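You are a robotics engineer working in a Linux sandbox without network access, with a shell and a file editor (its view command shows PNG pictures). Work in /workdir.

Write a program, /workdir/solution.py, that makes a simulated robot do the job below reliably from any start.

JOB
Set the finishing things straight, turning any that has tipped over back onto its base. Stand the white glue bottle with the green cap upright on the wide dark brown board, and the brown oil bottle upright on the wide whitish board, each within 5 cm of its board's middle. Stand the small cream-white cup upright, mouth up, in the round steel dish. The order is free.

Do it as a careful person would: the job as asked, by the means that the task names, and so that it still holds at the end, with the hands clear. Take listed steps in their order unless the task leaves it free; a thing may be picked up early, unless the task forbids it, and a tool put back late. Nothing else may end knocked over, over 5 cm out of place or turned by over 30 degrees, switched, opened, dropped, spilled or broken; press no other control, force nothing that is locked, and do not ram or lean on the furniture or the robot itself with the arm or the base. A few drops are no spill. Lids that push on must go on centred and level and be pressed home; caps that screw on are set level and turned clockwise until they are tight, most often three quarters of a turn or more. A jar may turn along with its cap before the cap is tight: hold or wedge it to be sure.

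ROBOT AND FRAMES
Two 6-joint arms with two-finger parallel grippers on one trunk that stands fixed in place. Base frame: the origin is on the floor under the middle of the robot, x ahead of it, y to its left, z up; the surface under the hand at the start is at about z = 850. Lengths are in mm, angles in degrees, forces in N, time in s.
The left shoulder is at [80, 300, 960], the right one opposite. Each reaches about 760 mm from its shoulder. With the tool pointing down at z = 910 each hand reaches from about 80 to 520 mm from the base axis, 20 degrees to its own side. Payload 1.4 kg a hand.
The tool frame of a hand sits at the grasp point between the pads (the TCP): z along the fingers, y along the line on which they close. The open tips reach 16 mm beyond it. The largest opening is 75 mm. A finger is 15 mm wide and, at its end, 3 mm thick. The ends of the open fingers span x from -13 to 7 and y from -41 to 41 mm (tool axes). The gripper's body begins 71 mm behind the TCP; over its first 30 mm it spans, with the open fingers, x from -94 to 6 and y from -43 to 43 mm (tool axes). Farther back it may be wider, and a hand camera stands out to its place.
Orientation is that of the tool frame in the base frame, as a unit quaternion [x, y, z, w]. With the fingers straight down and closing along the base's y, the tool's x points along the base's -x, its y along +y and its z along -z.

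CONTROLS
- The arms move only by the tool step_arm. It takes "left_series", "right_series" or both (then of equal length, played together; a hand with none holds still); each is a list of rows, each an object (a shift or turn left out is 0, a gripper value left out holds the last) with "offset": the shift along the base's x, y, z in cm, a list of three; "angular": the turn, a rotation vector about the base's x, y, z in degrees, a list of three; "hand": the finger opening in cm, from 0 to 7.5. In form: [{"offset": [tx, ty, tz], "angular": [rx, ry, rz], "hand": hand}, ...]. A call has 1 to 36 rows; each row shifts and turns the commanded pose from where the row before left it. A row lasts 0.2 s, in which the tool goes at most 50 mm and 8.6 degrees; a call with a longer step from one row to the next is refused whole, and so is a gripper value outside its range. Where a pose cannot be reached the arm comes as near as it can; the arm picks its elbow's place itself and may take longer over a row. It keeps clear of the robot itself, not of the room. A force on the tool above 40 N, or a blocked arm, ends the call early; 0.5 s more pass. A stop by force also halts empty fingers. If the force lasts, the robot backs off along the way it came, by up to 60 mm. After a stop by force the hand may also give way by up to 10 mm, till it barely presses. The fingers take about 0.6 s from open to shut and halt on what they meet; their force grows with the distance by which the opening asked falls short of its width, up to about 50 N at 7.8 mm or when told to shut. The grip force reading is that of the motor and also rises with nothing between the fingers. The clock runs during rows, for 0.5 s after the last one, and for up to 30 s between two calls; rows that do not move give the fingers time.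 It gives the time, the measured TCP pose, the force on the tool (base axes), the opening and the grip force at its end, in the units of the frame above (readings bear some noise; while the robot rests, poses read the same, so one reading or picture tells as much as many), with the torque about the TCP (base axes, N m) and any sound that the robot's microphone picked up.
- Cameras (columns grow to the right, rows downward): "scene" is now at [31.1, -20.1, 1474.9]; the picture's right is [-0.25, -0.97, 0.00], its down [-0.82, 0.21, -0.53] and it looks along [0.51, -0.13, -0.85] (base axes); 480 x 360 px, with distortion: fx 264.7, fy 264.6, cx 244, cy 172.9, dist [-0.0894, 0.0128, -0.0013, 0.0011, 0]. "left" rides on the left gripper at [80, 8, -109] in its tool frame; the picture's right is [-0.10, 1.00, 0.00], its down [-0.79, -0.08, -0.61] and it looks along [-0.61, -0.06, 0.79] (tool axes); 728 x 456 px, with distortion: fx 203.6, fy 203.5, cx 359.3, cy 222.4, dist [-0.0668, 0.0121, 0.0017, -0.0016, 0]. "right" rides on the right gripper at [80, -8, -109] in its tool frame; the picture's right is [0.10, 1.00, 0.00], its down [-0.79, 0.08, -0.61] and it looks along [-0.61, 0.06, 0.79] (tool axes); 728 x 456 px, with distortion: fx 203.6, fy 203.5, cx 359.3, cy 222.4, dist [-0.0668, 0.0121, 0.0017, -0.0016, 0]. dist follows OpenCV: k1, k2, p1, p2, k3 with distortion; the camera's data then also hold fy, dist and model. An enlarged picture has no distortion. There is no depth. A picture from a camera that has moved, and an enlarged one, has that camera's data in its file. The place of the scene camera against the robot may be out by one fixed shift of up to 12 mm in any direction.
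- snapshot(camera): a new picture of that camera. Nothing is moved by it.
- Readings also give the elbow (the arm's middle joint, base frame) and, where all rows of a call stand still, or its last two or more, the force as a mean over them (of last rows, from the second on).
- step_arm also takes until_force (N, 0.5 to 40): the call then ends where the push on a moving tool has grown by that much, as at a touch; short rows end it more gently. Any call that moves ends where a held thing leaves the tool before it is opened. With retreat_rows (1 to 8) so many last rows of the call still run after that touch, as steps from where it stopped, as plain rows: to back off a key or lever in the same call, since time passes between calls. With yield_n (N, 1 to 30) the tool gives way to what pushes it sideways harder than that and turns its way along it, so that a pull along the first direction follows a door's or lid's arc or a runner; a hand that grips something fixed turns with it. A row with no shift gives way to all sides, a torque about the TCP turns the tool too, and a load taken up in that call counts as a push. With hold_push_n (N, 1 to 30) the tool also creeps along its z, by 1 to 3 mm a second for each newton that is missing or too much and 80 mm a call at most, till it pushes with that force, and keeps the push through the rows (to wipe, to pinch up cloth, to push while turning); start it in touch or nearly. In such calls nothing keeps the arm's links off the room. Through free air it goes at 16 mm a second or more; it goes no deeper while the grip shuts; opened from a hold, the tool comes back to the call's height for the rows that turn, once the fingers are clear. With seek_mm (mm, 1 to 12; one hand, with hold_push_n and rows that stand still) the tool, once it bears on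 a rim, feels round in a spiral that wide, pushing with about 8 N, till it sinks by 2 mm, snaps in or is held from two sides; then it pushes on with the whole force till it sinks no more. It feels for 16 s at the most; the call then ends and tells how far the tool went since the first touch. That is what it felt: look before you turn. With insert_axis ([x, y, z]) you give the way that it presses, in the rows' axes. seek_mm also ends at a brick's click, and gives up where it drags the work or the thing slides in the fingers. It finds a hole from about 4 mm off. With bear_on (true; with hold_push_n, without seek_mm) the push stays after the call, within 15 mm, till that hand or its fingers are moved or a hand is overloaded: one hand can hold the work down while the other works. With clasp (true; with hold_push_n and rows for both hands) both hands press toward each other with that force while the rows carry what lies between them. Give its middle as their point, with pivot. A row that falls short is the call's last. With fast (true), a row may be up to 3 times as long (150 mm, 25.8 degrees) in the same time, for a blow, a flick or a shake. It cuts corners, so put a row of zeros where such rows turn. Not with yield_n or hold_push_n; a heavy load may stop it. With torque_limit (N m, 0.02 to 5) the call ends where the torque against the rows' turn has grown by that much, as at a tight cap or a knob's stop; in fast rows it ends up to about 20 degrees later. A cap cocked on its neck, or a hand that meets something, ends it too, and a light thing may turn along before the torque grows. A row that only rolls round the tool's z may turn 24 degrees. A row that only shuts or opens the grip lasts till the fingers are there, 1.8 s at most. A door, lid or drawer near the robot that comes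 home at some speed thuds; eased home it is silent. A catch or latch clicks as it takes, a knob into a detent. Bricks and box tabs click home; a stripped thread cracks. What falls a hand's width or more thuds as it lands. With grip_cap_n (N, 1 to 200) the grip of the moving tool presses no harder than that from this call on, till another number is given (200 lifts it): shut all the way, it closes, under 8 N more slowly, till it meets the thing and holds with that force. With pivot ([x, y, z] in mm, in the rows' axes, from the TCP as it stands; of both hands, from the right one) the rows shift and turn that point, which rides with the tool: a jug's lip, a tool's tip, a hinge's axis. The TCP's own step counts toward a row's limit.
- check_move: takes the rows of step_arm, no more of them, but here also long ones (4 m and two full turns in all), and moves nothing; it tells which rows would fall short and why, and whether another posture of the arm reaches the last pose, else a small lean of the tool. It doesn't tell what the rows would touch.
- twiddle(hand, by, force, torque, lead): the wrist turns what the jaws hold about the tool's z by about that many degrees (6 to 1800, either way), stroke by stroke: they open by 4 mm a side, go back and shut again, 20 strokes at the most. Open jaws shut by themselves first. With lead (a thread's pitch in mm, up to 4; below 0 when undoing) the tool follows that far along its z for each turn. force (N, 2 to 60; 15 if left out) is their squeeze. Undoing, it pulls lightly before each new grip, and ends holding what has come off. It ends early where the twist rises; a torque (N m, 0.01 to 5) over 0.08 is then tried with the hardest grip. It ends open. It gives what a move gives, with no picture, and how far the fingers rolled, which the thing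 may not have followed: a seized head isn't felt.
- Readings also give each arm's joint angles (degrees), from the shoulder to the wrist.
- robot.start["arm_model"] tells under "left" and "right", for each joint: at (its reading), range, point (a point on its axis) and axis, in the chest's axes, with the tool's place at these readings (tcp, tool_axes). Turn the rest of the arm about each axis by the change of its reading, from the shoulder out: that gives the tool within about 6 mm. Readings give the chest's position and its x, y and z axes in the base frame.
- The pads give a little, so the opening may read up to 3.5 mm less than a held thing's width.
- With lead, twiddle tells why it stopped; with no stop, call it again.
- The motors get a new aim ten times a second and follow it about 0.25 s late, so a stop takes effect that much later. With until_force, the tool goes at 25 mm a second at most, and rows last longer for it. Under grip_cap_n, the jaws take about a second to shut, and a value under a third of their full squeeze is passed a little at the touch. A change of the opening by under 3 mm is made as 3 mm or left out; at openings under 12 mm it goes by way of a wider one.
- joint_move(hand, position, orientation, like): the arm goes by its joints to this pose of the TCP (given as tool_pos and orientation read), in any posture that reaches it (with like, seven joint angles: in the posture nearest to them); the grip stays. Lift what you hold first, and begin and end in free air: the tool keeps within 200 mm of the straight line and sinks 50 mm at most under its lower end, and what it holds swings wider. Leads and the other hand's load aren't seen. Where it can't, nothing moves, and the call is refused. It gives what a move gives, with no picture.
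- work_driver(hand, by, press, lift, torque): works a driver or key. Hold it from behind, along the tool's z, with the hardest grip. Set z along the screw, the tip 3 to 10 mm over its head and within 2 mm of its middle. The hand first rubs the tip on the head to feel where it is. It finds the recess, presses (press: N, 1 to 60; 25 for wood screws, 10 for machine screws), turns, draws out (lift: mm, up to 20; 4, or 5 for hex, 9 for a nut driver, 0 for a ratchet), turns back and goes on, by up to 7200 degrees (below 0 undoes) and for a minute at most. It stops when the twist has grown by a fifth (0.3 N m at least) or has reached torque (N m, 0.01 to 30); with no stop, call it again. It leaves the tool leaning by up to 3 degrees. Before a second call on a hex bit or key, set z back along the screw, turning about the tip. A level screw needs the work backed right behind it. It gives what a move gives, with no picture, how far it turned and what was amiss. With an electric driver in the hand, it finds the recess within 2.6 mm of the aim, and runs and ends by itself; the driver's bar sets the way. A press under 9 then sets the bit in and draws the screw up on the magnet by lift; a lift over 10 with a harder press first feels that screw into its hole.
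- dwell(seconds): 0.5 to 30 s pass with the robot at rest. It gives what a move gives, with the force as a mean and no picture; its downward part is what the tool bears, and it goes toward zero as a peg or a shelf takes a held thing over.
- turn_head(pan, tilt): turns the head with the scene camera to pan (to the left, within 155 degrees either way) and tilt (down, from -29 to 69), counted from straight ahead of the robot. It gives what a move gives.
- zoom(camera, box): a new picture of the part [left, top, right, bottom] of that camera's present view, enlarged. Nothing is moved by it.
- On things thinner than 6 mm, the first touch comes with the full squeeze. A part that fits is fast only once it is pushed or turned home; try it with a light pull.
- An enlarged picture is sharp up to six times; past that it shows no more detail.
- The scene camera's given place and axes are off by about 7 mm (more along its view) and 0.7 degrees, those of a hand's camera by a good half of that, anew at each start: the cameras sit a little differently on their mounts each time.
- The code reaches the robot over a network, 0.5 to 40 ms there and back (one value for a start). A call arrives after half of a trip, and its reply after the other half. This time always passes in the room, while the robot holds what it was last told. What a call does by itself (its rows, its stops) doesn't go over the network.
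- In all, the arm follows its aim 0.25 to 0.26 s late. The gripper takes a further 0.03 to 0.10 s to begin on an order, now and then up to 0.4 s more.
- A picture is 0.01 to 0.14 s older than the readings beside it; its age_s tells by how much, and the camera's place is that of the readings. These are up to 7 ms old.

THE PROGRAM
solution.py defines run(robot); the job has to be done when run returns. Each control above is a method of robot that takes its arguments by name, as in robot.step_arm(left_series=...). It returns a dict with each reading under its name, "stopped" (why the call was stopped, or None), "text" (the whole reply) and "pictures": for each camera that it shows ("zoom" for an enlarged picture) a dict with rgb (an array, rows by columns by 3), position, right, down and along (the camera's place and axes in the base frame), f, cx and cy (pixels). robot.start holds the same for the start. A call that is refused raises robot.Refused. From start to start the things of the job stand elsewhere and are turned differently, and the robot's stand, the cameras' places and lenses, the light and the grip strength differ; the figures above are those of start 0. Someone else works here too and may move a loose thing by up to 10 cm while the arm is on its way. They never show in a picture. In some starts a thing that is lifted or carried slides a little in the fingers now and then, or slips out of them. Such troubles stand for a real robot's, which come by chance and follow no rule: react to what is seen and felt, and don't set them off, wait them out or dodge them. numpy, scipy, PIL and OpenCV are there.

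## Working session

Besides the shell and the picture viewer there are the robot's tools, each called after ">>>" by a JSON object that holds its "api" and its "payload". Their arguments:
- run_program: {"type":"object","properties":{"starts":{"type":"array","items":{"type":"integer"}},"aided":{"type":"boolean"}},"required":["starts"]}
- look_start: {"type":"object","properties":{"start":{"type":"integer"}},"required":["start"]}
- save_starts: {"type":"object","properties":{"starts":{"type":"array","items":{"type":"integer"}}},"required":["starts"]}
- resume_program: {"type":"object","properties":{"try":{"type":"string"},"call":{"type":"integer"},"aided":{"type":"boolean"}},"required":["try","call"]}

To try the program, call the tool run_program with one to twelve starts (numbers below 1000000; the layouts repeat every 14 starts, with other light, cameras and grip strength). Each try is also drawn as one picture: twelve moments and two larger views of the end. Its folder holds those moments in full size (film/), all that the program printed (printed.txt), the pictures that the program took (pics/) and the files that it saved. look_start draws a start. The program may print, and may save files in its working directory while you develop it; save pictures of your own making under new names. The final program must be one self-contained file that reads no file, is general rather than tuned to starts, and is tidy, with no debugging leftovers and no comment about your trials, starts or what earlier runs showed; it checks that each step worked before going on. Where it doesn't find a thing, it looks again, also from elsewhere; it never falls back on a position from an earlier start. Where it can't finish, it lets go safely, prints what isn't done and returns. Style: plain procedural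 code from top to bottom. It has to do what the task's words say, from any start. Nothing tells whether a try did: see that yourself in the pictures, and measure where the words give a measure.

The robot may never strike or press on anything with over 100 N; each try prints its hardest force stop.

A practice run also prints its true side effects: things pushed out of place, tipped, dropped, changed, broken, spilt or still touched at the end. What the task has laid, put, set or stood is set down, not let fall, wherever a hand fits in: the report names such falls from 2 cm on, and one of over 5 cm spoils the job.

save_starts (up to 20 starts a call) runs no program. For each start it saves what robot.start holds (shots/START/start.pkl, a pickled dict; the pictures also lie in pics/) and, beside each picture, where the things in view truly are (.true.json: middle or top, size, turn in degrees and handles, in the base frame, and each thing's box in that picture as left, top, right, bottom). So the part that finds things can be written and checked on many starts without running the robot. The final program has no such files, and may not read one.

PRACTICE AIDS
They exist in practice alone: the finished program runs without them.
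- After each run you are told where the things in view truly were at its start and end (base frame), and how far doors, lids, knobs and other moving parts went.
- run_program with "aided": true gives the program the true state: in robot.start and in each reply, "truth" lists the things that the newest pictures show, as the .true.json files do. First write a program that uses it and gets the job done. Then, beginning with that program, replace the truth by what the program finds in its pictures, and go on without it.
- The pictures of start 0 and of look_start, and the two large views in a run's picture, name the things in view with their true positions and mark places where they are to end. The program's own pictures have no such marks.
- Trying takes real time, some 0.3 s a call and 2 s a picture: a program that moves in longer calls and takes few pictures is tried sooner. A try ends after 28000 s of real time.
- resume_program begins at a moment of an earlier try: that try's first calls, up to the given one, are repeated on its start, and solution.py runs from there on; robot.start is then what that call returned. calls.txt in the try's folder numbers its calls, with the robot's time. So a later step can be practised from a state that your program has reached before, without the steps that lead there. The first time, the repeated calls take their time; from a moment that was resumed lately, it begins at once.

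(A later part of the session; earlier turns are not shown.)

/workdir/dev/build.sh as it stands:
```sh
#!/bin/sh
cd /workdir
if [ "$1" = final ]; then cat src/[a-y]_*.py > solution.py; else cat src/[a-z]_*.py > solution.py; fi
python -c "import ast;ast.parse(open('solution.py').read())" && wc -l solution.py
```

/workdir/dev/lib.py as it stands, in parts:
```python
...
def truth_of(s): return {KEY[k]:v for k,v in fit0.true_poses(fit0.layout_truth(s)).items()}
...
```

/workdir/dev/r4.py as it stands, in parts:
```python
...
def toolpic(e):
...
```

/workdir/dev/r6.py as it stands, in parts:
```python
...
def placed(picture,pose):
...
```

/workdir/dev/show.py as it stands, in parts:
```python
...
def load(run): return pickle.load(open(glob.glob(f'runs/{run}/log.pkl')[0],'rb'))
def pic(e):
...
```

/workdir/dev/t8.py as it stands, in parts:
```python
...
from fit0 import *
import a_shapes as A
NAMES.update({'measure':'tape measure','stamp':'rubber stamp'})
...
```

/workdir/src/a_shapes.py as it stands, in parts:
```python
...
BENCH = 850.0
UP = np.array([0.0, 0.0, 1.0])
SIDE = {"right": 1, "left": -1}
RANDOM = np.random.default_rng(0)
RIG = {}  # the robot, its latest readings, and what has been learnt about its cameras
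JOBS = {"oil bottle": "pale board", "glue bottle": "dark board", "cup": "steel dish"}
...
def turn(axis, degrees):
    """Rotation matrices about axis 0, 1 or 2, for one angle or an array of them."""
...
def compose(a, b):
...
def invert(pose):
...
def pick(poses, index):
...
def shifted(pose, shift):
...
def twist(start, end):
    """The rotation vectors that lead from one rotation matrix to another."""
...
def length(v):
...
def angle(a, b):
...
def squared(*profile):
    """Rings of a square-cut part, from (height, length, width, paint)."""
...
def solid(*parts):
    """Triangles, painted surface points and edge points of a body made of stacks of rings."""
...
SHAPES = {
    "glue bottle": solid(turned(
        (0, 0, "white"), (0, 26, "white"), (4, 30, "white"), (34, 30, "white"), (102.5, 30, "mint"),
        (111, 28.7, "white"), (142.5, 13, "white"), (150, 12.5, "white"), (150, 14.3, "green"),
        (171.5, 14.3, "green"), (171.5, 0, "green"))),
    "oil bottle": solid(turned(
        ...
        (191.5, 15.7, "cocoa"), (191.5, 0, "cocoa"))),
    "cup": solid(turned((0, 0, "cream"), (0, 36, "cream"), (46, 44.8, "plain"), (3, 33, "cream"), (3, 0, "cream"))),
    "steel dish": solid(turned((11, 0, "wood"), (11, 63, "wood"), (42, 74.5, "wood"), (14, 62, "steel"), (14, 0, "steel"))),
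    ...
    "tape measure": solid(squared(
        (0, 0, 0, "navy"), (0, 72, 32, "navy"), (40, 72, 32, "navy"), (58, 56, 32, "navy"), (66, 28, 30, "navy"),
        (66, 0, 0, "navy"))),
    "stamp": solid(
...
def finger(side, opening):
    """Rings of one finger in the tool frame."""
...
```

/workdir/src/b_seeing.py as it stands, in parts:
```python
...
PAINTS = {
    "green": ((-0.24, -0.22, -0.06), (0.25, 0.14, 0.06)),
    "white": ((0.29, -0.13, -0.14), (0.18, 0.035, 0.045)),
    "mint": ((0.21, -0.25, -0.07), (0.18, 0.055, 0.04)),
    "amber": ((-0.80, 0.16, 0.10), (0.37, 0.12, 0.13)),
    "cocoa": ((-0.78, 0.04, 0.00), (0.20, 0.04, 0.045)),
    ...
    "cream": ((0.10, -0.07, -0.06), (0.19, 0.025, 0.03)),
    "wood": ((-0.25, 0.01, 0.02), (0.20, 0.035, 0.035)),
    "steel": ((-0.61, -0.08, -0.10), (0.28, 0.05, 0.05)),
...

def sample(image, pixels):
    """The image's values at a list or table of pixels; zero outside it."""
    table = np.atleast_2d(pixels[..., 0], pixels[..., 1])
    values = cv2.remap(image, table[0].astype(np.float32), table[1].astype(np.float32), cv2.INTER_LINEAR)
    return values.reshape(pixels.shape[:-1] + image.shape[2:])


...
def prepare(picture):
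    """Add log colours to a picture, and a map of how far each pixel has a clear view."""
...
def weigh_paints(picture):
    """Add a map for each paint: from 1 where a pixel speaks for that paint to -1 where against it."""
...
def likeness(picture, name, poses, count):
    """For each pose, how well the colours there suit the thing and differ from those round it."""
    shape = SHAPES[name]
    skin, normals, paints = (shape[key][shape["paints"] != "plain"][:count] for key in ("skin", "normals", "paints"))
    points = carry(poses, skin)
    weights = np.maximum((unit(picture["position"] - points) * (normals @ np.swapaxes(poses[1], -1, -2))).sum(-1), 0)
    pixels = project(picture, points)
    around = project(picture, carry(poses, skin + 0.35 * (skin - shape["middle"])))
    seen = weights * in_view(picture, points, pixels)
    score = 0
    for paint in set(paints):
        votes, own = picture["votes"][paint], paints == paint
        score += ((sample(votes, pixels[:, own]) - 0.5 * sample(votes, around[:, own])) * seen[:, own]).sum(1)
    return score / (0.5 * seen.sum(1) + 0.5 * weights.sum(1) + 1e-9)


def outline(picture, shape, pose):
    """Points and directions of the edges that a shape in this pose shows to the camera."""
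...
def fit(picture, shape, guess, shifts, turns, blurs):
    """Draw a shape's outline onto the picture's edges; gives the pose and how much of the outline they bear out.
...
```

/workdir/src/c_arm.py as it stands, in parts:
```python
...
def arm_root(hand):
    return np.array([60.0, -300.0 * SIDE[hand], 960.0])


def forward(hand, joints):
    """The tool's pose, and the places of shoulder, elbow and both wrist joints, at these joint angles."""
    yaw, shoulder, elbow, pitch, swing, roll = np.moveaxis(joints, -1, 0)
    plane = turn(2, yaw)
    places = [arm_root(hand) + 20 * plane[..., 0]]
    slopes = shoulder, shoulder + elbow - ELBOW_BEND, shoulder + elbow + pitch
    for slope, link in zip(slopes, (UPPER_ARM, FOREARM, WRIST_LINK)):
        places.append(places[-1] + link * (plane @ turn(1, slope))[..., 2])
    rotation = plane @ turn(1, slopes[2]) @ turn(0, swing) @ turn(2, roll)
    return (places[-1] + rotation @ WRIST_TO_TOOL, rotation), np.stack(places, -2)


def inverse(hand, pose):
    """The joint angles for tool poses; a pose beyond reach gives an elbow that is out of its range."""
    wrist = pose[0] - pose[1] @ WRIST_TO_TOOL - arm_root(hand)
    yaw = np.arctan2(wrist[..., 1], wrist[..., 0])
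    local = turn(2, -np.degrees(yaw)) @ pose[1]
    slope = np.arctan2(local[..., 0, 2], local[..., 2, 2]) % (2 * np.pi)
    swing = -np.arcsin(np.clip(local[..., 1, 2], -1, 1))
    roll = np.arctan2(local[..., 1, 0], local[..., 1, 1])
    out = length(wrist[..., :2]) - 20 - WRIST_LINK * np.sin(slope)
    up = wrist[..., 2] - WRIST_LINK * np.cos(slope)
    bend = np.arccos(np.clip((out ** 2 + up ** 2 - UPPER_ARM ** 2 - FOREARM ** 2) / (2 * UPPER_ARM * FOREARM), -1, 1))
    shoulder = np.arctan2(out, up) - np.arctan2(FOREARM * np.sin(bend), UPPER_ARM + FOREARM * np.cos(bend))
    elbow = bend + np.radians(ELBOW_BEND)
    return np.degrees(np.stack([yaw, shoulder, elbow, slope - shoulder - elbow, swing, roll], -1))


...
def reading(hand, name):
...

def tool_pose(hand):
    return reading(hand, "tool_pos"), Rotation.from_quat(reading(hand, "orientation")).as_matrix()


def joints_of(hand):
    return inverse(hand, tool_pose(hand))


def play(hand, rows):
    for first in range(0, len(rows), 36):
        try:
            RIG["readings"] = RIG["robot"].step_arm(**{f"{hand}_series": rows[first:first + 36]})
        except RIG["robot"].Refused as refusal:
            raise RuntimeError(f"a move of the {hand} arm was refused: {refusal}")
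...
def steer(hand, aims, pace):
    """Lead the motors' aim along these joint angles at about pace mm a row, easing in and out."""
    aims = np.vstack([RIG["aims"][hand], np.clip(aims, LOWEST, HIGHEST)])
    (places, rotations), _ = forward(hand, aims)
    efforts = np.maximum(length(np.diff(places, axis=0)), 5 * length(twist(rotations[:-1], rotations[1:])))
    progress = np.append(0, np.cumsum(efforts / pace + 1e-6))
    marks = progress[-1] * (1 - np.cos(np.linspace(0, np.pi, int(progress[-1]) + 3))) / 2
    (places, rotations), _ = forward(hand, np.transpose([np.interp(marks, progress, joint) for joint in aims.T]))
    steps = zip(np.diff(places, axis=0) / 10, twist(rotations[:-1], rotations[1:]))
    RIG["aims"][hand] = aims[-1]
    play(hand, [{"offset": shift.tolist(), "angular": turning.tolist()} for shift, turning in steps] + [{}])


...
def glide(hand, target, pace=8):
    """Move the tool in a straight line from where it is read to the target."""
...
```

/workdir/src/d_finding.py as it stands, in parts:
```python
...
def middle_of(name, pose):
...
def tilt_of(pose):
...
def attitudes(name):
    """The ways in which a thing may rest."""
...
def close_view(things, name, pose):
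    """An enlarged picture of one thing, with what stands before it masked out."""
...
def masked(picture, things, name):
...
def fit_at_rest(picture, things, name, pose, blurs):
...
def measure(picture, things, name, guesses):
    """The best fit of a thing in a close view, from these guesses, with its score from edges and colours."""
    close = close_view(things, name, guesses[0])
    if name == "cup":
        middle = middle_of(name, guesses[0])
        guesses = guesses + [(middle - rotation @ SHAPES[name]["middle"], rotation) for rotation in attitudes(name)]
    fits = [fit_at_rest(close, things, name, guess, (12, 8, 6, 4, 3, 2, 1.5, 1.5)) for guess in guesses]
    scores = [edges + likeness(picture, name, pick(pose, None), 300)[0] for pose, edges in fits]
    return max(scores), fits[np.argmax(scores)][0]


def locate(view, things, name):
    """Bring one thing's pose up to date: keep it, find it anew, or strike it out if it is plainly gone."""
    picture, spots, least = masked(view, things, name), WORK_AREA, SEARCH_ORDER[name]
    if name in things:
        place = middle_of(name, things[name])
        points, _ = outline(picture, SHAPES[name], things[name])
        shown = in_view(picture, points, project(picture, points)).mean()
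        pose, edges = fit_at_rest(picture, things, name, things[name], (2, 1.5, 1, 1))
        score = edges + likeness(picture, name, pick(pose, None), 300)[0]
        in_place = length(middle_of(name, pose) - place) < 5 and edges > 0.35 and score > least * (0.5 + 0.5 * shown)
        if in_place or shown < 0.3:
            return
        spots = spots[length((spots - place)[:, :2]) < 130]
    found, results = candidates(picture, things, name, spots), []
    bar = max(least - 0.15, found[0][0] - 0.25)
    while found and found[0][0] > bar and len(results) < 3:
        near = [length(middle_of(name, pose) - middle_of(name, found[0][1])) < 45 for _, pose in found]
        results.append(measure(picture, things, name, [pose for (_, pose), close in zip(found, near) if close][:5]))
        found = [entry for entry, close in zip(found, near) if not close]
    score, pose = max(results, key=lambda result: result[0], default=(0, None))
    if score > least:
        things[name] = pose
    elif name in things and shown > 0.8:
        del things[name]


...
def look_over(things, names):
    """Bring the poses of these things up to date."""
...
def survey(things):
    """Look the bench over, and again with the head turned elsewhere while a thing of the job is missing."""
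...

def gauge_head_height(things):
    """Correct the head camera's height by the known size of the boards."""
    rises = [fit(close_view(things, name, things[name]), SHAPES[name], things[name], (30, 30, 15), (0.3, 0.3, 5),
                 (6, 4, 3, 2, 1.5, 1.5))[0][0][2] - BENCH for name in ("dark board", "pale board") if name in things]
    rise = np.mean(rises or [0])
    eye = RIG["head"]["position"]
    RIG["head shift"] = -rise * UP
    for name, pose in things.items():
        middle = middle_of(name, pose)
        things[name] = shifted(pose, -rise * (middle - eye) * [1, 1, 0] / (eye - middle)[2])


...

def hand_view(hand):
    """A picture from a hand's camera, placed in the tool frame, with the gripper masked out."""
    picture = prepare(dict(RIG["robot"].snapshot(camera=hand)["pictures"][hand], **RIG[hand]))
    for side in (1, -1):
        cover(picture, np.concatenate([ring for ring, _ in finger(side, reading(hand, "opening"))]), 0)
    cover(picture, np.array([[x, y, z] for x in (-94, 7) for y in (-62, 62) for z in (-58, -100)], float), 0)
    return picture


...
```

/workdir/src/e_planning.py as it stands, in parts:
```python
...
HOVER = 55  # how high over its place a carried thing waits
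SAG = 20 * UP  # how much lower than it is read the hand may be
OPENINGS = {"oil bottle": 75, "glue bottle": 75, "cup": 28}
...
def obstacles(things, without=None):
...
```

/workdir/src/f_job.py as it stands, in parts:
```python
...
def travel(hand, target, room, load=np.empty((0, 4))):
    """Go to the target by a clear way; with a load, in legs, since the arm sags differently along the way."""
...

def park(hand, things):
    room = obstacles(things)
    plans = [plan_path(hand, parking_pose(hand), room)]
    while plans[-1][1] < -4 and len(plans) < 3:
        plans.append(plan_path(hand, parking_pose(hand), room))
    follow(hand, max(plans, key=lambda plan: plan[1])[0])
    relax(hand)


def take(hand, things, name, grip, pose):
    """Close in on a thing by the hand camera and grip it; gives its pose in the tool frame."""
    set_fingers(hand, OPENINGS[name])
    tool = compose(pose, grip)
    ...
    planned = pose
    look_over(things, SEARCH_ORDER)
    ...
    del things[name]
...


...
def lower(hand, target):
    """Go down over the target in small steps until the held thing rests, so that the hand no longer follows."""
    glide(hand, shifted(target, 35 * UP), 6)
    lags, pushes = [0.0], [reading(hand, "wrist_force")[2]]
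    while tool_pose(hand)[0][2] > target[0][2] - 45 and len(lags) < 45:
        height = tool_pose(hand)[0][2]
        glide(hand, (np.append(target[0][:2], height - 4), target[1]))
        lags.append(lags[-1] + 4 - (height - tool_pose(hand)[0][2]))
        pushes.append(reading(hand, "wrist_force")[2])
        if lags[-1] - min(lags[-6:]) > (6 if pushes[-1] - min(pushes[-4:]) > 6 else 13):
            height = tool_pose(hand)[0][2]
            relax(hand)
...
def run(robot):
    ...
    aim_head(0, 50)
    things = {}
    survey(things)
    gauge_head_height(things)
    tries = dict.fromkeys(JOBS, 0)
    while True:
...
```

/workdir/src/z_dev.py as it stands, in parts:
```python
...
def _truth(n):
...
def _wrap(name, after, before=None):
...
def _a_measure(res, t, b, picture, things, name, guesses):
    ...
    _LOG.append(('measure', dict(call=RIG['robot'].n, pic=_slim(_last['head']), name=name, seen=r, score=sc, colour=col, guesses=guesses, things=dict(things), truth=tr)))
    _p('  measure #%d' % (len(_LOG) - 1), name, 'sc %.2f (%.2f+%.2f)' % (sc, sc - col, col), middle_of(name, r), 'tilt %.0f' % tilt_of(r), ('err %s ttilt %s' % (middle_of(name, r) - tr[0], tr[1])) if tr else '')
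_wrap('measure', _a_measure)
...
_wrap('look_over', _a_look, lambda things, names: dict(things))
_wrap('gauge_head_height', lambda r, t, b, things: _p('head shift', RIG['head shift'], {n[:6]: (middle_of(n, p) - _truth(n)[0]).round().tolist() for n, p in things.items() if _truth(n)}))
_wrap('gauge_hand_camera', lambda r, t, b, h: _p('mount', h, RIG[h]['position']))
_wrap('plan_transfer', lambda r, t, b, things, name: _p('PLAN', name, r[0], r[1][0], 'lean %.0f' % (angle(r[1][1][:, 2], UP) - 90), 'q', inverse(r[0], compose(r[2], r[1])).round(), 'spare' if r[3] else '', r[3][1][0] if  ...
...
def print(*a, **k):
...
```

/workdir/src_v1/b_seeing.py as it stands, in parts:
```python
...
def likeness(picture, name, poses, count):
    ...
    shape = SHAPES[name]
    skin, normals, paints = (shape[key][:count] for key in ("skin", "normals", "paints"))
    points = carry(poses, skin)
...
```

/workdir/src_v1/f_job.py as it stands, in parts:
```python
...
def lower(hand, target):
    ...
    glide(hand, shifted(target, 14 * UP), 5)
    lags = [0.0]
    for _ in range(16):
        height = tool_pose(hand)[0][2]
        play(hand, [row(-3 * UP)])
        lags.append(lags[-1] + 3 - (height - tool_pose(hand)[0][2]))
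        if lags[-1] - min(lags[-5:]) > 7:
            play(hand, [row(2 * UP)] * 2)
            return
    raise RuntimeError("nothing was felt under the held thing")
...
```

View /workdir/dev/t.png

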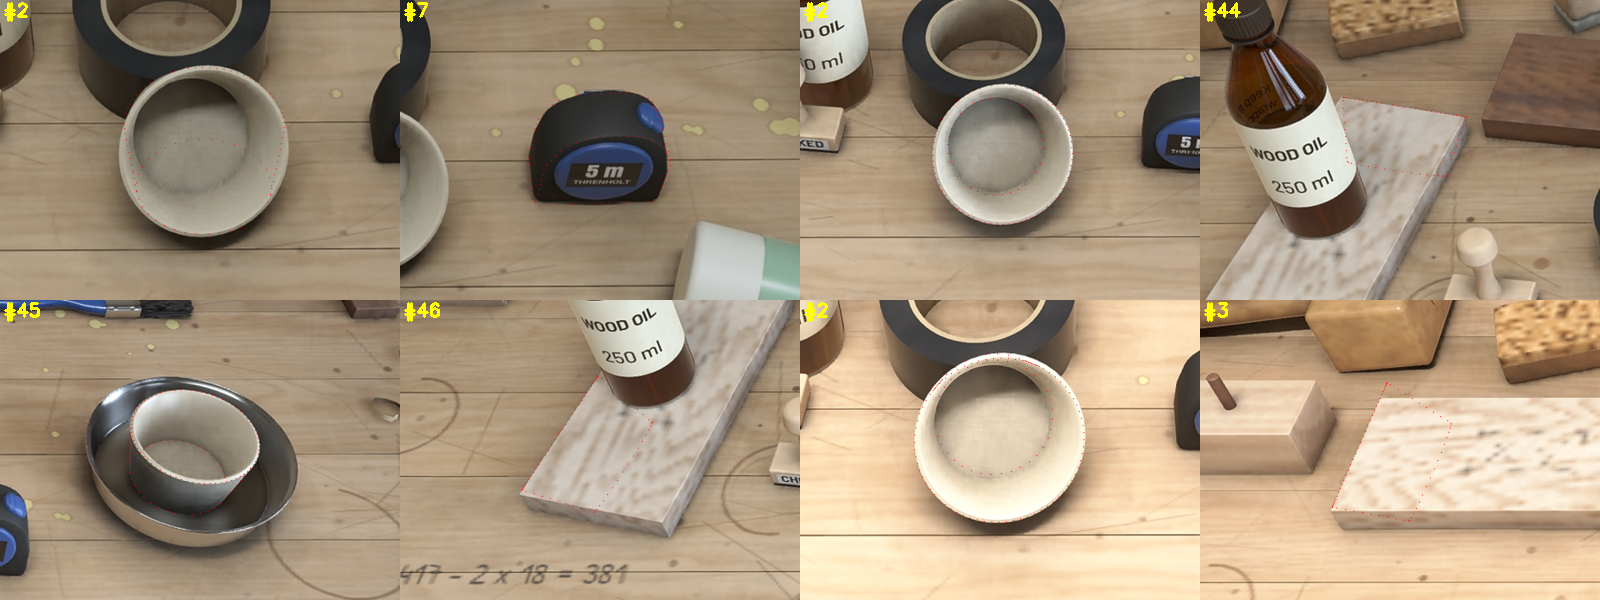

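```bash
cd /workdir; export OMP_NUM_THREADS=1 OPENBLAS_NUM_THREADS=1; cat > dev/s1.py <<'E'
from show import *
import copy
PAINTS['shade']=((-0.2,-0.07,-0.06),(0.3,0.03,0.035))
base=SHAPES['cup']['paints'].copy()
for run in ['006_start0','006_start1','006_start2','006_start4']:
    L=load(run)
    for i,(k,e) in enumerate(L):
        if k=='measure' and e['name']=='cup':
            look=next(x for kk,x in L[i:] if kk=='look');w=pic(look);weigh_paints(w);w=masked(w,e['things'],'cup')
            close=masked(pic(e),e['things'],'cup');m=middle_of('cup',e['guesses'][0])
            G=e['guesses']+[(m-r@SHAPES['cup']['middle'],r) for r in attitudes('cup')]
            F=[fit_at_rest(close,e['things'],'cup',g,(12,8,6,4,3,2,1.5,1.5)) for g in G]
            out=[]
            for paint in('plain','shade','cream'):
                SHAPES['cup']['paints']=np.where(base=='plain',paint,base)
                C=[likeness(w,'cup',pick(p,None),300)[0] for p,_ in F]
                S=[(4*ed+2*c)/3 for (p,ed),c in zip(F,C)];j=np.argmax(S)
                other=max([s for s,(p,_) in zip(S,F) if angle(p[1][:,2],F[j][0][1][:,2])>20])
                out.append('%s %.2f (%.2f,%.2f) t%3.0f oth %.2f'%(paint,S[j],F[j][1],C[j],tilt_of(F[j][0]),other))
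            print(run,i,'TRUE ' if length(m-e['truth'][0])<50 else 'false',' | '.join(out))
E
python dev/s1.py
```

```text
006_start0 2 TRUE  plain 1.03 (0.44,0.66) t 48 oth 0.98 | shade 1.03 (0.44,0.66) t 48 oth 0.97 | cream 1.03 (0.44,0.66) t 48 oth 0.97
006_start1 2 TRUE  plain 1.34 (0.66,0.68) t 43 oth 1.13 | shade 1.33 (0.66,0.68) t 43 oth 1.14 | cream 1.33 (0.66,0.68) t 43 oth 1.14
006_start1 44 false plain 1.01 (0.48,0.55) t 47 oth 0.58 | shade 0.95 (0.48,0.46) t 47 oth 0.50 | cream 1.03 (0.48,0.58) t 47 oth 0.59
006_start1 45 TRUE  plain 1.13 (0.66,0.37) t  0 oth 0.88 | shade 1.08 (0.66,0.30) t  0 oth 0.90 | cream 1.06 (0.66,0.28) t  0 oth 0.88
006_start1 46 false plain 1.00 (0.48,0.54) t 53 oth 0.61 | shade 0.92 (0.48,0.42) t 53 oth 0.59 | cream 1.03 (0.48,0.59) t 53 oth 0.61
006_start2 2 TRUE  plain 1.29 (0.60,0.73) t 45 oth 1.19 | shade 1.28 (0.60,0.72) t 45 oth 1.21 | cream 1.28 (0.60,0.72) t 45 oth 1.21
006_start2 51 TRUE  plain 1.19 (0.64,0.51) t  2 oth 1.03 | shade 1.18 (0.60,0.56) t  0 oth 1.02 | cream 1.12 (0.60,0.47) t  0 oth 1.02
006_start2 52 false plain 0.99 (0.41,0.68) t 60 oth 0.64 | shade 0.97 (0.41,0.65) t 60 oth 0.64 | cream 1.00 (0.41,0.70) t 60 oth 0.64
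006_start2 53 false plain 0.73 (0.16,0.78) t 92 oth 0.72 | shade 0.70 (0.21,0.62) t 18 oth 0.63 | cream 0.74 (0.21,0.68) t 18 oth 0.65
006_start4 2 TRUE  plain 1.06 (0.50,0.60) t 50 oth 1.06 | shade 1.06 (0.50,0.60) t 50 oth 1.01 | cream 1.06 (0.50,0.60) t 50 oth 1.01
006_start4 3 false plain 0.88 (0.35,0.63) t 55 oth 0.63 | shade 0.85 (0.35,0.58) t 55 oth 0.58 | cream 0.93 (0.35,0.70) t 55 oth 0.61
006_start4 70 TRUE  plain 1.30 (0.72,0.51) t  0 oth 1.02 | shade 1.28 (0.72,0.48) t  0 oth 0.99 | cream 1.22 (0.72,0.40) t  0 oth 0.99
006_start4 71 false plain 0.97 (0.40,0.65) t 55 oth 0.61 | shade 0.93 (0.40,0.58) t 55 oth 0.53 | cream 1.00 (0.40,0.69) t 55 oth 0.58
```

```bash
cd /workdir; export OMP_NUM_THREADS=1 OPENBLAS_NUM_THREADS=1; cat > dev/s2.py <<'E'
from show import *
def variant(prof,sil):
    s=solid(squared(*[(h,l,w,'navy') for h,l,w in prof]))
    if sil: s['edges'][4][:]=False
    return s
V={'old':variant([(0,0,0),(0,72,32),(40,72,32),(58,56,32),(66,28,30),(66,0,0)],0),
'oldsil':variant([(0,0,0),(0,72,32),(40,72,32),(58,56,32),(66,28,30),(66,0,0)],1),
'b':variant([(0,0,0),(0,70,30),(32,72,32),(46,66,31),(57,52,30),(64,30,28),(66,10,26),(66,0,0)],1),
'c':variant([(0,0,0),(0,70,32),(30,70,32),(44,65,32),(55,52,32),(63,30,30),(65,10,30),(65,0,0)],1),
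'd':variant([(0,0,0),(0,70,32),(36,71,32),(50,63,32),(60,46,32),(66,20,30),(66,0,0)],1),
}
ims=[]
for run,I in [('006_start0',(7,11,26)),('006_start1',(7,23,24)),('006_start2',(7,18,31)),('006_start4',(8,12,58,73))]:
    L=load(run)
    for i in I:
            k,e=L[i];n='tape measure'
            look=next(x for kk,x in L[i:] if kk=='look');w=pic(look);weigh_paints(w);w=masked(w,e['things'],n)
            close=masked(pic(e),e['things'],n);out=[]
            for v,s in V.items():
                SHAPES[n]=s
                F=[fit_at_rest(close,e['things'],n,g,(12,8,6,4,3,2,1.5,1.5)) for g in e['guesses']]
                C=[likeness(w,n,pick(p,None),300)[0] for p,_ in F]
                S=[(4*ed+2*c)/3 for (p,ed),c in zip(F,C)];j=np.argmax(S)
                out.append('%s %.2f (%.2f,%.2f)'%(v,S[j],F[j][1],C[j]))
            print(run,i,'TRUE ' if length(middle_of(n,e['seen'])-e['truth'][0])<50 else 'false',' | '.join(out))
E
python dev/s2.py
```

```text
006_start0 7 TRUE  old 0.94 (0.50,0.41) | oldsil 1.07 (0.59,0.43) | b 1.07 (0.63,0.34) | c 1.07 (0.58,0.44) | d 1.11 (0.62,0.42)
006_start0 11 TRUE  old 0.70 (0.37,0.33) | oldsil 0.81 (0.45,0.32) | b 0.90 (0.53,0.28) | c 1.12 (0.66,0.37) | d 1.00 (0.55,0.39)
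006_start0 26 TRUE  old 0.73 (0.33,0.45) | oldsil 0.81 (0.42,0.38) | b 0.92 (0.53,0.33) | c 1.16 (0.66,0.42) | d 1.04 (0.56,0.43)
006_start1 7 TRUE  old 0.82 (0.43,0.38) | oldsil 0.88 (0.47,0.37) | b 1.12 (0.68,0.31) | c 1.27 (0.76,0.39) | d 1.08 (0.61,0.41)
006_start1 23 TRUE  old 0.86 (0.45,0.39) | oldsil 0.94 (0.49,0.42) | b 1.17 (0.71,0.33) | c 1.33 (0.78,0.43) | d 1.11 (0.62,0.43)
006_start1 24 false old 0.66 (0.37,0.24) | oldsil 0.92 (0.58,0.23) | b 0.92 (0.60,0.18) | c 0.97 (0.59,0.26) | d 0.90 (0.57,0.20)
006_start2 7 TRUE  old 0.77 (0.36,0.43) | oldsil 0.86 (0.42,0.45) | b 1.02 (0.56,0.40) | c 1.20 (0.67,0.46) | d 1.06 (0.54,0.51)
006_start2 18 TRUE  old 0.73 (0.36,0.39) | oldsil 0.85 (0.44,0.41) | b 1.05 (0.61,0.36) | c 1.26 (0.73,0.42) | d 1.07 (0.58,0.44)
006_start2 31 TRUE  old 0.88 (0.46,0.39) | oldsil 0.91 (0.47,0.43) | b 1.02 (0.61,0.31) | c 1.16 (0.68,0.38) | d 0.97 (0.54,0.37)
006_start4 8 TRUE  old 0.78 (0.40,0.36) | oldsil 0.82 (0.44,0.34) | b 1.07 (0.64,0.33) | c 1.25 (0.75,0.37) | d 1.07 (0.61,0.38)
006_start4 12 TRUE  old 0.73 (0.37,0.35) | oldsil 0.77 (0.41,0.34) | b 1.05 (0.63,0.32) | c 1.23 (0.73,0.38) | d 1.04 (0.57,0.42)
006_start4 58 TRUE  old 0.80 (0.41,0.39) | oldsil 0.86 (0.46,0.36) | b 1.08 (0.64,0.34) | c 1.23 (0.72,0.39) | d 1.03 (0.57,0.41)
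006_start4 73 false old 0.72 (0.46,0.17) | oldsil 0.85 (0.54,0.19) | b 0.75 (0.45,0.22) | c 0.78 (0.47,0.22) | d 0.84 (0.51,0.23)
```

```bash
cd /workdir; export OMP_NUM_THREADS=1 OPENBLAS_NUM_THREADS=1; cp -r src src_v2; python - <<'E'
import re
def sub(f,a,b):
    s=open(f).read(); assert s.count(a)==1,(f,a,s.count(a)); open(f,'w').write(s.replace(a,b))
A,B,C,D,E_,F=[f'src/{n}.py' for n in('a_shapes','b_seeing','c_arm','d_finding','e_planning','f_job')]
sub(A,'(46, 44.8, "plain")','(46, 44.8, "shade")')
sub(A,'''        (0, 0, 0, "navy"), (0, 72, 32, "navy"), (40, 72, 32, "navy"), (58, 56, 32, "navy"), (66, 28, 30, "navy"),
        (66, 0, 0, "navy"))),''','''        (0, 0, 0, "navy"), (0, 70, 32, "navy"), (30, 70, 32, "navy"), (44, 65, 32, "navy"), (55, 52, 32, "navy"),
        (63, 30, 30, "navy"), (65, 10, 30, "navy"), (65, 0, 0, "navy"))),''')
sub(A,'what has been learnt about its cameras','what has been learnt about its arms and cameras')
sub(B,'''    "wood": ((-0.25''','''    "shade": ((-0.20, -0.07, -0.06), (0.30, 0.03, 0.035)),
    "wood": ((-0.25''')
sub(B,'(shape[key][shape["paints"] != "plain"][:count] for key','(shape[key][:count] for key')
sub(B,'''def sample(image, pixels):''','''def placed(camera, pose):
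    """A camera or picture that is given in a frame, given in the frame in which that frame has this pose."""
    axes = {axis: pose[1] @ camera[axis] for axis in ("right", "down", "along")}
    return dict(camera, position=pose[0] + pose[1] @ camera["position"], **axes)


def sample(image, pixels):''')
sub(C,'return np.array([60.0, -300.0 * SIDE[hand], 960.0])','return np.array([60.0, -300.0 * SIDE[hand], 960.0]) + RIG["root errors"][hand]')
sub(C,'np.moveaxis(joints, -1, 0)','np.moveaxis(joints + RIG["joint errors"][hand], -1, 0)')
sub(C,'''    return np.degrees(np.stack([yaw, shoulder, elbow, slope - shoulder - elbow, swing, roll], -1))''','''    return np.degrees(np.stack([yaw, shoulder, elbow, slope - shoulder - elbow, swing, roll], -1)) - RIG["joint errors"][hand]''')
sub(C,'''def tool_pose(hand):
    return reading(hand, "tool_pos"), Rotation.from_quat(reading(hand, "orientation")).as_matrix()


def joints_of(hand):
    return inverse(hand, tool_pose(hand))
''','''def joints_of(hand):
    """The joint angles as the motors have them."""
    read = reading(hand, "tool_pos"), Rotation.from_quat(reading(hand, "orientation")).as_matrix()
    return inverse(hand, shifted(read, RIG["root errors"][hand])) + RIG["joint errors"][hand]


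def tool_pose(hand):
    return forward(hand, joints_of(hand))[0]
''')
sub(C,'''    (places, rotations), _ = forward(hand, np.transpose([np.interp(marks, progress, joint) for joint in aims.T]))
''','''    rows = np.transpose([np.interp(marks, progress, joint) for joint in aims.T])
    (places, rotations), _ = forward(hand, rows - RIG["joint errors"][hand])
''')
sub(D,'''    scores = [edges + likeness(picture, name, pick(pose, None), 300)[0] for pose, edges in fits]''','''    scores = [(4 * edges + 2 * likeness(picture, name, pick(pose, None), 300)[0]) / 3 for pose, edges in fits]''')
s=open(D).read()
i=s.index('def gauge_head_height');j=s.index('def hand_view')
s=s[:i]+'''def gauge_head_height():
    """Correct the head camera's height by the known size of the boards."""
    boards = {}
    look_over(boards, ["dark board", "pale board"])
    fits = [fit(close_view({}, name, pose), SHAPES[name], pose, (30, 30, 15), (0.3, 0.3, 5), (6, 4, 3, 2, 1.5, 1.5))
            for name, pose in boards.items()]
    RIG["head shift"] = UP * np.mean([BENCH - pose[0][2] for pose, _ in fits] or [0])


# ---------------------------------------------------------------- measuring with a hand camera

def gauge_hand_camera(hand):
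    """Find where a hand's camera sits on its tool by the outline of the fingers."""
    picture = prepare(dict(RIG["robot"].snapshot(camera=hand)["pictures"][hand]))
    fingers = solid(*(finger(side, reading(hand, "opening")) for side in (1, -1)))
    tool = tool_pose(hand)
    fits = [fit(picture, fingers, shifted(tool, 5 * tool[1] @ np.subtract(step, 1)), 4, 0.4, (3, 2, 1.5, 1, 1))
            for step in np.ndindex(3, 3, 3)]
    pose, score = max(fits, key=lambda result: result[1])
    camera = {key: picture[key] for key in ("position", "right", "down", "along")}
    RIG["mounts"][hand] = placed(camera, invert(pose if score > 0.35 else tool))


'''+s[j:]
s=s.replace('**RIG[hand]))','**RIG["mounts"][hand]))')
s+='''

def sight_bench(hand, things):
    """The tool's true pose, by where its camera sees the things on the bench, and the score of that fit.

    The guesses are errors of the wrist's joints that leave the tool's place at the arm's home as it is read.
    """
    joints, tool, home = joints_of(hand), tool_pose(hand), RIG["homes"][hand]
    picture = placed(hand_view(hand), tool)
    weigh_paints(picture)
    steps = np.arange(-12, 12.1, 1.5)
    errors = np.array([[0, 0, 0, pitch, swing, roll] for pitch in steps for swing in steps for roll in steps[::2]])
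    guesses = shifted(forward(hand, joints + errors)[0], forward(hand, home)[0][0] - forward(hand, home + errors)[0][0])
    moves = compose(tool, invert(guesses))
    colours = sum(likeness(picture, name, compose(moves, pose), 60) for name, pose in things.items())
    points, directions = np.concatenate([outline(picture, SHAPES[name], pose) for name, pose in things.items()], 1)
    facing = picture["position"] - points
    drawing = {"edges": (points, directions, facing, facing, np.ones(len(points), bool)),
               "triangles": np.empty((0, 3, 3)), "middle": picture["position"]}
    fits = [fit(picture, drawing, pick(moves, i), 8, 2, (5, 4, 3, 2, 1.5, 1.2, 1.2)) for i in np.argsort(-colours)[:16]]
    move, score = max(fits, key=lambda result: result[1])
    return compose(invert(move), tool), score
'''
open(D,'w').write(s)
E
cat >> dev/lib.py <<'E'
RIG.update({"root errors":{h:np.zeros(3) for h in SIDE},"joint errors":{h:np.zeros(6) for h in SIDE},"mounts":{},"homes":{h:np.array([0,26.5,93,60,0,0.]) for h in SIDE}})
E
cat > dev/s3.py <<'E'
import lib
from r5 import *
for st in (0,2,4):
    L=load(f'007_start{st}');H=[e for k,e in load(f'006_start{st}') if k=='look'][1]['things'];T=truth_of(st)
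    ref=pickle.load(open(f'dev/o1/007_start{st}.pkl' if os.path.isdir('dev/o1') else f'/tmp/007_start{st}.pkl','rb'))
    off=np.median([middle_of(n,H[n])-middle_of(n,T[n]) for n in H],0)
    for hand in SIDE:
        E=[e for e in L if e['hand']==hand]
        for i in (2,6,13,16):
            e=E[i];t=time.time()
            RIG['readings']={hand+'_tool_pos':e['tool'][0],hand+'_orientation':Rotation.from_matrix(e['tool'][1]).as_quat()}
            lib.hand_view=lambda h:toolpic(e)
            tool,s=lib.sight_bench(hand,H)
            r=ref[f'007_start{st}',hand][i]
            print(st,hand[0],i,e['tool'][0].round(),'sc %.2f'%s,'err',tool[0]-r[1][0]-off,twist(r[1][1],tool[1]),'ref %.2f'%r[2],'%.1fs'%(time.time()-t))
E
python dev/s3.py; sed -i "s/^'oldsil.*//; s/^'b':.*//; s/^'d':.*//; s/^'old':/'old':/" dev/s2.py; sed -i "s/(65,10,30),(65,0,0)\],1)/(65,10,30),(65,0,0)],0)/" dev/s2.py; python dev/s2.py; cat dev/exp3.py | tail -30
```

```text
0 r 2 [ 332. -222. 1120.] sc 0.46 err [-5.4 -0.6 -3.6] [-0.1 -1.1 -0.1] ref 0.53 0.9s
0 r 6 [ 329. -221. 1120.] sc 0.45 err [-7.5 -1.2  0.8] [-0.5 -1.1 -0.2] ref 0.55 0.8s
0 r 13 [ 400. -380. 1022.] sc 0.41 err [-2.5 -3.2 -2. ] [ 0.1 -0.7 -0.2] ref 0.54 0.8s
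0 r 16 [ 238. -496. 1014.] sc 0.39 err [-1.  -4.5 -2.3] [ 0.5 -0.3  0.1] ref 0.66 0.6s
0 l 2 [ 332.  221. 1120.] sc 0.57 err [-4.5  2.7 -2.1] [-0.4 -0.6  0.1] ref 0.57 0.8s
0 l 6 [ 330.  221. 1118.] sc 0.55 err [-0.   1.4  1. ] [-0.   0.2 -0. ] ref 0.67 0.8s
0 l 13 [ 400.  380. 1021.] sc 0.52 err [-1.6 -0.4 -1.8] [-0.1 -0.2  0.2] ref 0.66 0.8s
0 l 16 [ 239.  497. 1012.] sc 0.20 err [-6.5 -5.1 -2.6] [ 0.1 -0.3  0.7] ref 0.72 0.5s
2 r 2 [ 331. -221. 1118.] sc 0.54 err [-1.6 -1.1  1.9] [-0.2  0.   0. ] ref 0.59 0.9s
2 r 6 [ 331. -221. 1118.] sc 0.53 err [-0.2 -2.6  1.2] [-0.   0.   0.2] ref 0.61 0.9s
2 r 13 [ 399. -380. 1020.] sc 0.51 err [ 0.8 -1.7 -0.4] [-0.  -0.2  0.3] ref 0.59 0.9s
2 r 16 [ 238. -499. 1011.] sc 0.26 err [0.3 0.9 2.3] [-0.2  0.2 -0.3] ref 0.71 0.6s
2 l 2 [ 332.  222. 1118.] sc 0.60 err [-1.1  0.5  2. ] [-0.1  0.2  0.2] ref 0.64 0.9s
2 l 6 [ 330.  221. 1119.] sc 0.61 err [-0.1  1.3  1.3] [-0.1  0.2  0.1] ref 0.67 0.9s
2 l 13 [ 401.  380. 1022.] sc 0.57 err [1.7 2.4 0.1] [-0.2  0.3 -0.2] ref 0.62 0.8s
2 l 16 [ 242.  498. 1014.] sc 0.12 err [-6.2 -5.2 -1.4] [-0.3 -0.   0.8] ref 0.58 0.5s
4 r 2 [ 331. -220. 1119.] sc 0.58 err [ 0.4 -1.1  0.4] [0.  0.  0.1] ref 0.62 0.9s
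4 r 6 [ 330. -222. 1119.] sc 0.56 err [-0.5 -0.4 -2.6] [ 0.1 -0.4  0. ] ref 0.61 0.8s
4 r 13 [ 400. -380. 1021.] sc 0.54 err [ 0.8 -1.   0.1] [0.1 0.  0.2] ref 0.63 0.9s
4 r 16 [ 239. -498. 1014.] sc 0.31 err [ 0.5 -0.5  1. ] [ 0.1  0.2 -0.1] ref 0.71 0.6s
4 l 2 [ 332.  220. 1119.] sc 0.66 err [-1.1  0.7  1.5] [0.  0.1 0.1] ref 0.69 0.9s
4 l 6 [ 330.  220. 1120.] sc 0.63 err [-0.9  0.9  0.7] [0.  0.  0.1] ref 0.69 0.9s
4 l 13 [ 400.  380. 1020.] sc 0.60 err [-0.8  0.2 -0.6] [-0.  -0.2  0.1] ref 0.68 0.8s
4 l 16 [ 242.  498. 1011.] sc 0.27 err [-0.3  3.5  1.1] [-0.1  0.2 -0.2] ref 0.72 0.6s
006_start0 7 TRUE  old 0.89 (0.50,0.34) | c 0.90 (0.46,0.43)
006_start0 11 TRUE  old 0.68 (0.33,0.36) | c 0.91 (0.52,0.33)
006_start0 26 TRUE  old 0.72 (0.33,0.43) | c 0.95 (0.51,0.41)
006_start1 7 TRUE  old 0.74 (0.43,0.26) | c 1.10 (0.62,0.41)
006_start1 23 TRUE  old 0.79 (0.45,0.29) | c 1.15 (0.64,0.44)
006_start1 24 false old 0.63 (0.37,0.20) | c 0.68 (0.39,0.24)
006_start2 7 TRUE  old 0.71 (0.36,0.35) | c 1.05 (0.55,0.46)
006_start2 18 TRUE  old 0.69 (0.36,0.32) | c 1.06 (0.58,0.43)
006_start2 31 TRUE  old 0.87 (0.46,0.38) | c 0.95 (0.52,0.38)
006_start4 8 TRUE  old 0.73 (0.40,0.30) | c 1.07 (0.61,0.38)
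006_start4 12 TRUE  old 0.69 (0.37,0.29) | c 1.04 (0.60,0.37)
006_start4 58 TRUE  old 0.75 (0.41,0.31) | c 1.05 (0.60,0.38)
006_start4 73 false old 0.71 (0.46,0.15) | c 0.74 (0.45,0.21)

import pickle
def run(robot):
    RIG.update({"robot": robot, "readings": robot.start, "head shift": np.zeros(3)})
    RIG["aims"] = {hand: joints_of(hand) for hand in SIDE}
    log = []
    def snap(hand, tag):
        r = robot.snapshot(camera=hand)
        log.append(dict(hand=hand, tag=tag, pic=r['pictures'][hand], truth=r.get('truth'), tool=tool_pose(hand), aim=RIG['aims'][hand].copy(), mount=RIG.get(hand), opening=reading(hand, 'opening')))
    for hand in SIDE:
        glide(hand, shifted(tool_pose(hand), 100 * UP), 18)
        follow(hand, np.linspace(joints_of(hand), inverse(hand, parking_pose(hand)), 100))
        gauge_hand_camera(hand)
    for hand, s in SIDE.items():
        poses = [(300, 300, 1080, 0, 160, 0), (330, 300, 1120, 0, 115, 0), (330, 220, 1120, 30, 125, 0), (330, 220, 1120, 30, 125, 70),
                 (330, 220, 1120, 30, 125, -70), (330, 220, 1120, -10, 125, 0), (330, 220, 1120, 60, 125, 0), (450, 280, 1130, 10, 140, 0), (560, 330, 1130, 5, 135, 0), (680, 340, 1090, 5, 115, 0),
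                 (470, 380, 1060, 10, 110, 0), (440, 380, 1010, 15, 110, 0), (470, 380, 1010, 15, 125, 0), (400, 380, 1020, 0, 170, 0), (400, 380, 1020, 0, 170, 85), (300, 300, 1080, 0, 160, 0)]
        for x, y, z, heading, slope, roll in poses:
            target = np.array([x, -y * s, z], float), turn(2, heading * s) @ turn(1, slope) @ turn(2, roll)
            q = inverse(hand, target)
            if slack(q) < 2:
                print('skip', hand, x, y, z, heading, slope, roll, q.round()); continue
            follow(hand, np.linspace(joints_of(hand), q, 60))
            snap(hand, (x, y, z, heading, slope, roll))
        follow(hand, np.linspace(joints_of(hand), inverse(hand, parking_pose(hand)), 100))
        snap(hand, 'park')
    pickle.dump(log, open('log.pkl', 'wb'))
```

```bash
cd /workdir; export OMP_NUM_THREADS=1 OPENBLAS_NUM_THREADS=1; python - <<'E'
def sub(f,a,b):
    s=open(f).read(); assert s.count(a)==1,(f,a,s.count(a)); open(f,'w').write(s.replace(a,b))
A,B,C,D,E_,F,Z=[f'src/{n}.py' for n in('a_shapes','b_seeing','c_arm','d_finding','e_planning','f_job','z_dev')]
sub(F,'''def take(hand''','''def gauge_arm(hand, things):
    """Learn how far the hand truly lies from where the motors say, by looking at the bench from above."""
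    results = []
    for y, heading in ((220, 30), (220, 60), (300, 0)):
        lookout = np.array([330.0, -y * SIDE[hand], 1120.0]), turn(2, heading * SIDE[hand]) @ turn(1, 125)
        travel(hand, lookout, obstacles(things))
        results.append((*sight_bench(hand, things), joints_of(hand)))
        if results[-1][1] > 0.44:
            break
    tool, score, joints = max(results, key=lambda result: result[1])
    if score > 0.3:
        wrist = (turn(2, joints[0]) @ turn(1, joints[1] + joints[2])).T @ tool[1]
        RIG["joint errors"][hand][3:] = Rotation.from_matrix(wrist).as_euler("YXZ", degrees=True) - joints[3:]
        RIG["root errors"][hand] += tool[0] - forward(hand, joints)[0][0]
    park(hand, things)


def take(hand''')
sub(F,'''    glide(hand, shifted(target, 35 * UP), 6)
    lags, pushes = [0.0], [reading(hand, "wrist_force")[2]]
    while tool_pose(hand)[0][2] > target[0][2] - 45 and len(lags) < 45:
        height = tool_pose(hand)[0][2]
        glide(hand, (np.append(target[0][:2], height - 4), target[1]))
        lags.append(lags[-1] + 4 - (height - tool_pose(hand)[0][2]))
        pushes.append(reading(hand, "wrist_force")[2])
        if lags[-1] - min(lags[-6:]) > (6 if pushes[-1] - min(pushes[-4:]) > 6 else 13):
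''','''    lags = [0.0]
    while tool_pose(hand)[0][2] > target[0][2] - 45 and len(lags) < 50:
        height = tool_pose(hand)[0][2]
        step = 7 if height > target[0][2] + 25 else 4
        glide(hand, (np.append(target[0][:2], height - step), target[1]))
        lags.append(lags[-1] + step - (height - tool_pose(hand)[0][2]))
        if lags[-1] - min(lags[-8:]) > 13 + np.clip(height - target[0][2] - 10, 0, 12):
''')
sub(F,'''    park(hand, things)
    things.pop(name, None)
''','''    park(hand, things)
''')
sub(F,'''    RIG.update({"robot": robot, "readings": robot.start, "head shift": np.zeros(3)})
    RIG["aims"] = {hand: joints_of(hand) for hand in SIDE}
''','''    RIG.update({"robot": robot, "readings": robot.start, "head shift": np.zeros(3), "mounts": {}})
    RIG["root errors"] = {hand: np.zeros(3) for hand in SIDE}
    RIG["joint errors"] = {hand: np.zeros(6) for hand in SIDE}
    RIG["homes"] = {hand: joints_of(hand) for hand in SIDE}
    RIG["aims"] = dict(RIG["homes"])
''')
sub(F,'''    things = {}
    survey(things)
    gauge_head_height(things)
''','''    gauge_head_height()
    things = {}
    survey(things)
    for hand in SIDE:
        gauge_arm(hand, things)
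''')
sub(D,'''        if in_place or shown < 0.3:
            return
''','''        if in_place:
            things[name] = pose if shown > 0.9 and name in JOBS else things[name]
        if in_place or shown < 0.3:
            return
''')
sub(D,'''        if in_place:
            things[name] = pose if shown > 0.9 and name in JOBS else things[name]
''','')
sub(E_,'SAG = 20 * UP','SAG = 12 * UP')
sub(Z,'''_wrap('gauge_head_height', lambda r, t, b, things: _p('head shift', RIG['head shift'], {n[:6]: (middle_of(n, p) - _truth(n)[0]).round().tolist() for n, p in things.items() if _truth(n)}))''','''_wrap('gauge_head_height', lambda r, t, b: _p('head shift', RIG['head shift']))
_wrap('sight_bench', lambda r, t, b, hand, things: _p('  bench', hand, 'sc %.2f' % r[1], r[0][0] - tool_pose(hand)[0], twist(tool_pose(hand)[1], r[0][1])))
_wrap('gauge_arm', lambda r, t, b, hand, things: _p('arm', hand, RIG['joint errors'][hand][3:], RIG['root errors'][hand]))''')
sub(Z,"RIG[h]['position']","RIG['mounts'][h]['position']")
sub(Z,"'sc %.2f (%.2f+%.2f)' % (sc, sc - col, col)","'sc %.2f (%.2f+%.2f)' % (sc, (3 * sc - 2 * col) / 4, col)")
E
dev/build.sh; cat dev/summ.py
```

```text
1178 solution.py
import json,glob,pickle,sys,os
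for s in sorted(int(x) for x in os.listdir('shots')):
    if len(sys.argv)>1 and str(s) not in sys.argv[1:]: continue
    if not os.path.exists(f'shots/{s}/start.pkl'): continue
    d=pickle.load(open(f'shots/{s}/start.pkl','rb'))
    print('==',s,d['left_tool_pos'],d['right_tool_pos'],d['head pan, tilt'],d['chest position'], d['pictures']['scene']['position'])
    th={}
    for c in ['scene','left','right']:
        for t in json.load(open(f'shots/{s}/pics/000_{c}.true.json'))['things']:
            t.setdefault('centre',t.get('top',[0,0,0])); th[(t['name'],tuple(t['centre']))]=t
    for k in sorted(th):
        t=th[k]
        if 'shaving' in t['name']: continue
        print('  ',t['name'].ljust(18),t['centre'],t.get('size'),'yaw',t.get('yaw'),'tilt',t.get('tilt'),t.get('foot_top_z'))
```

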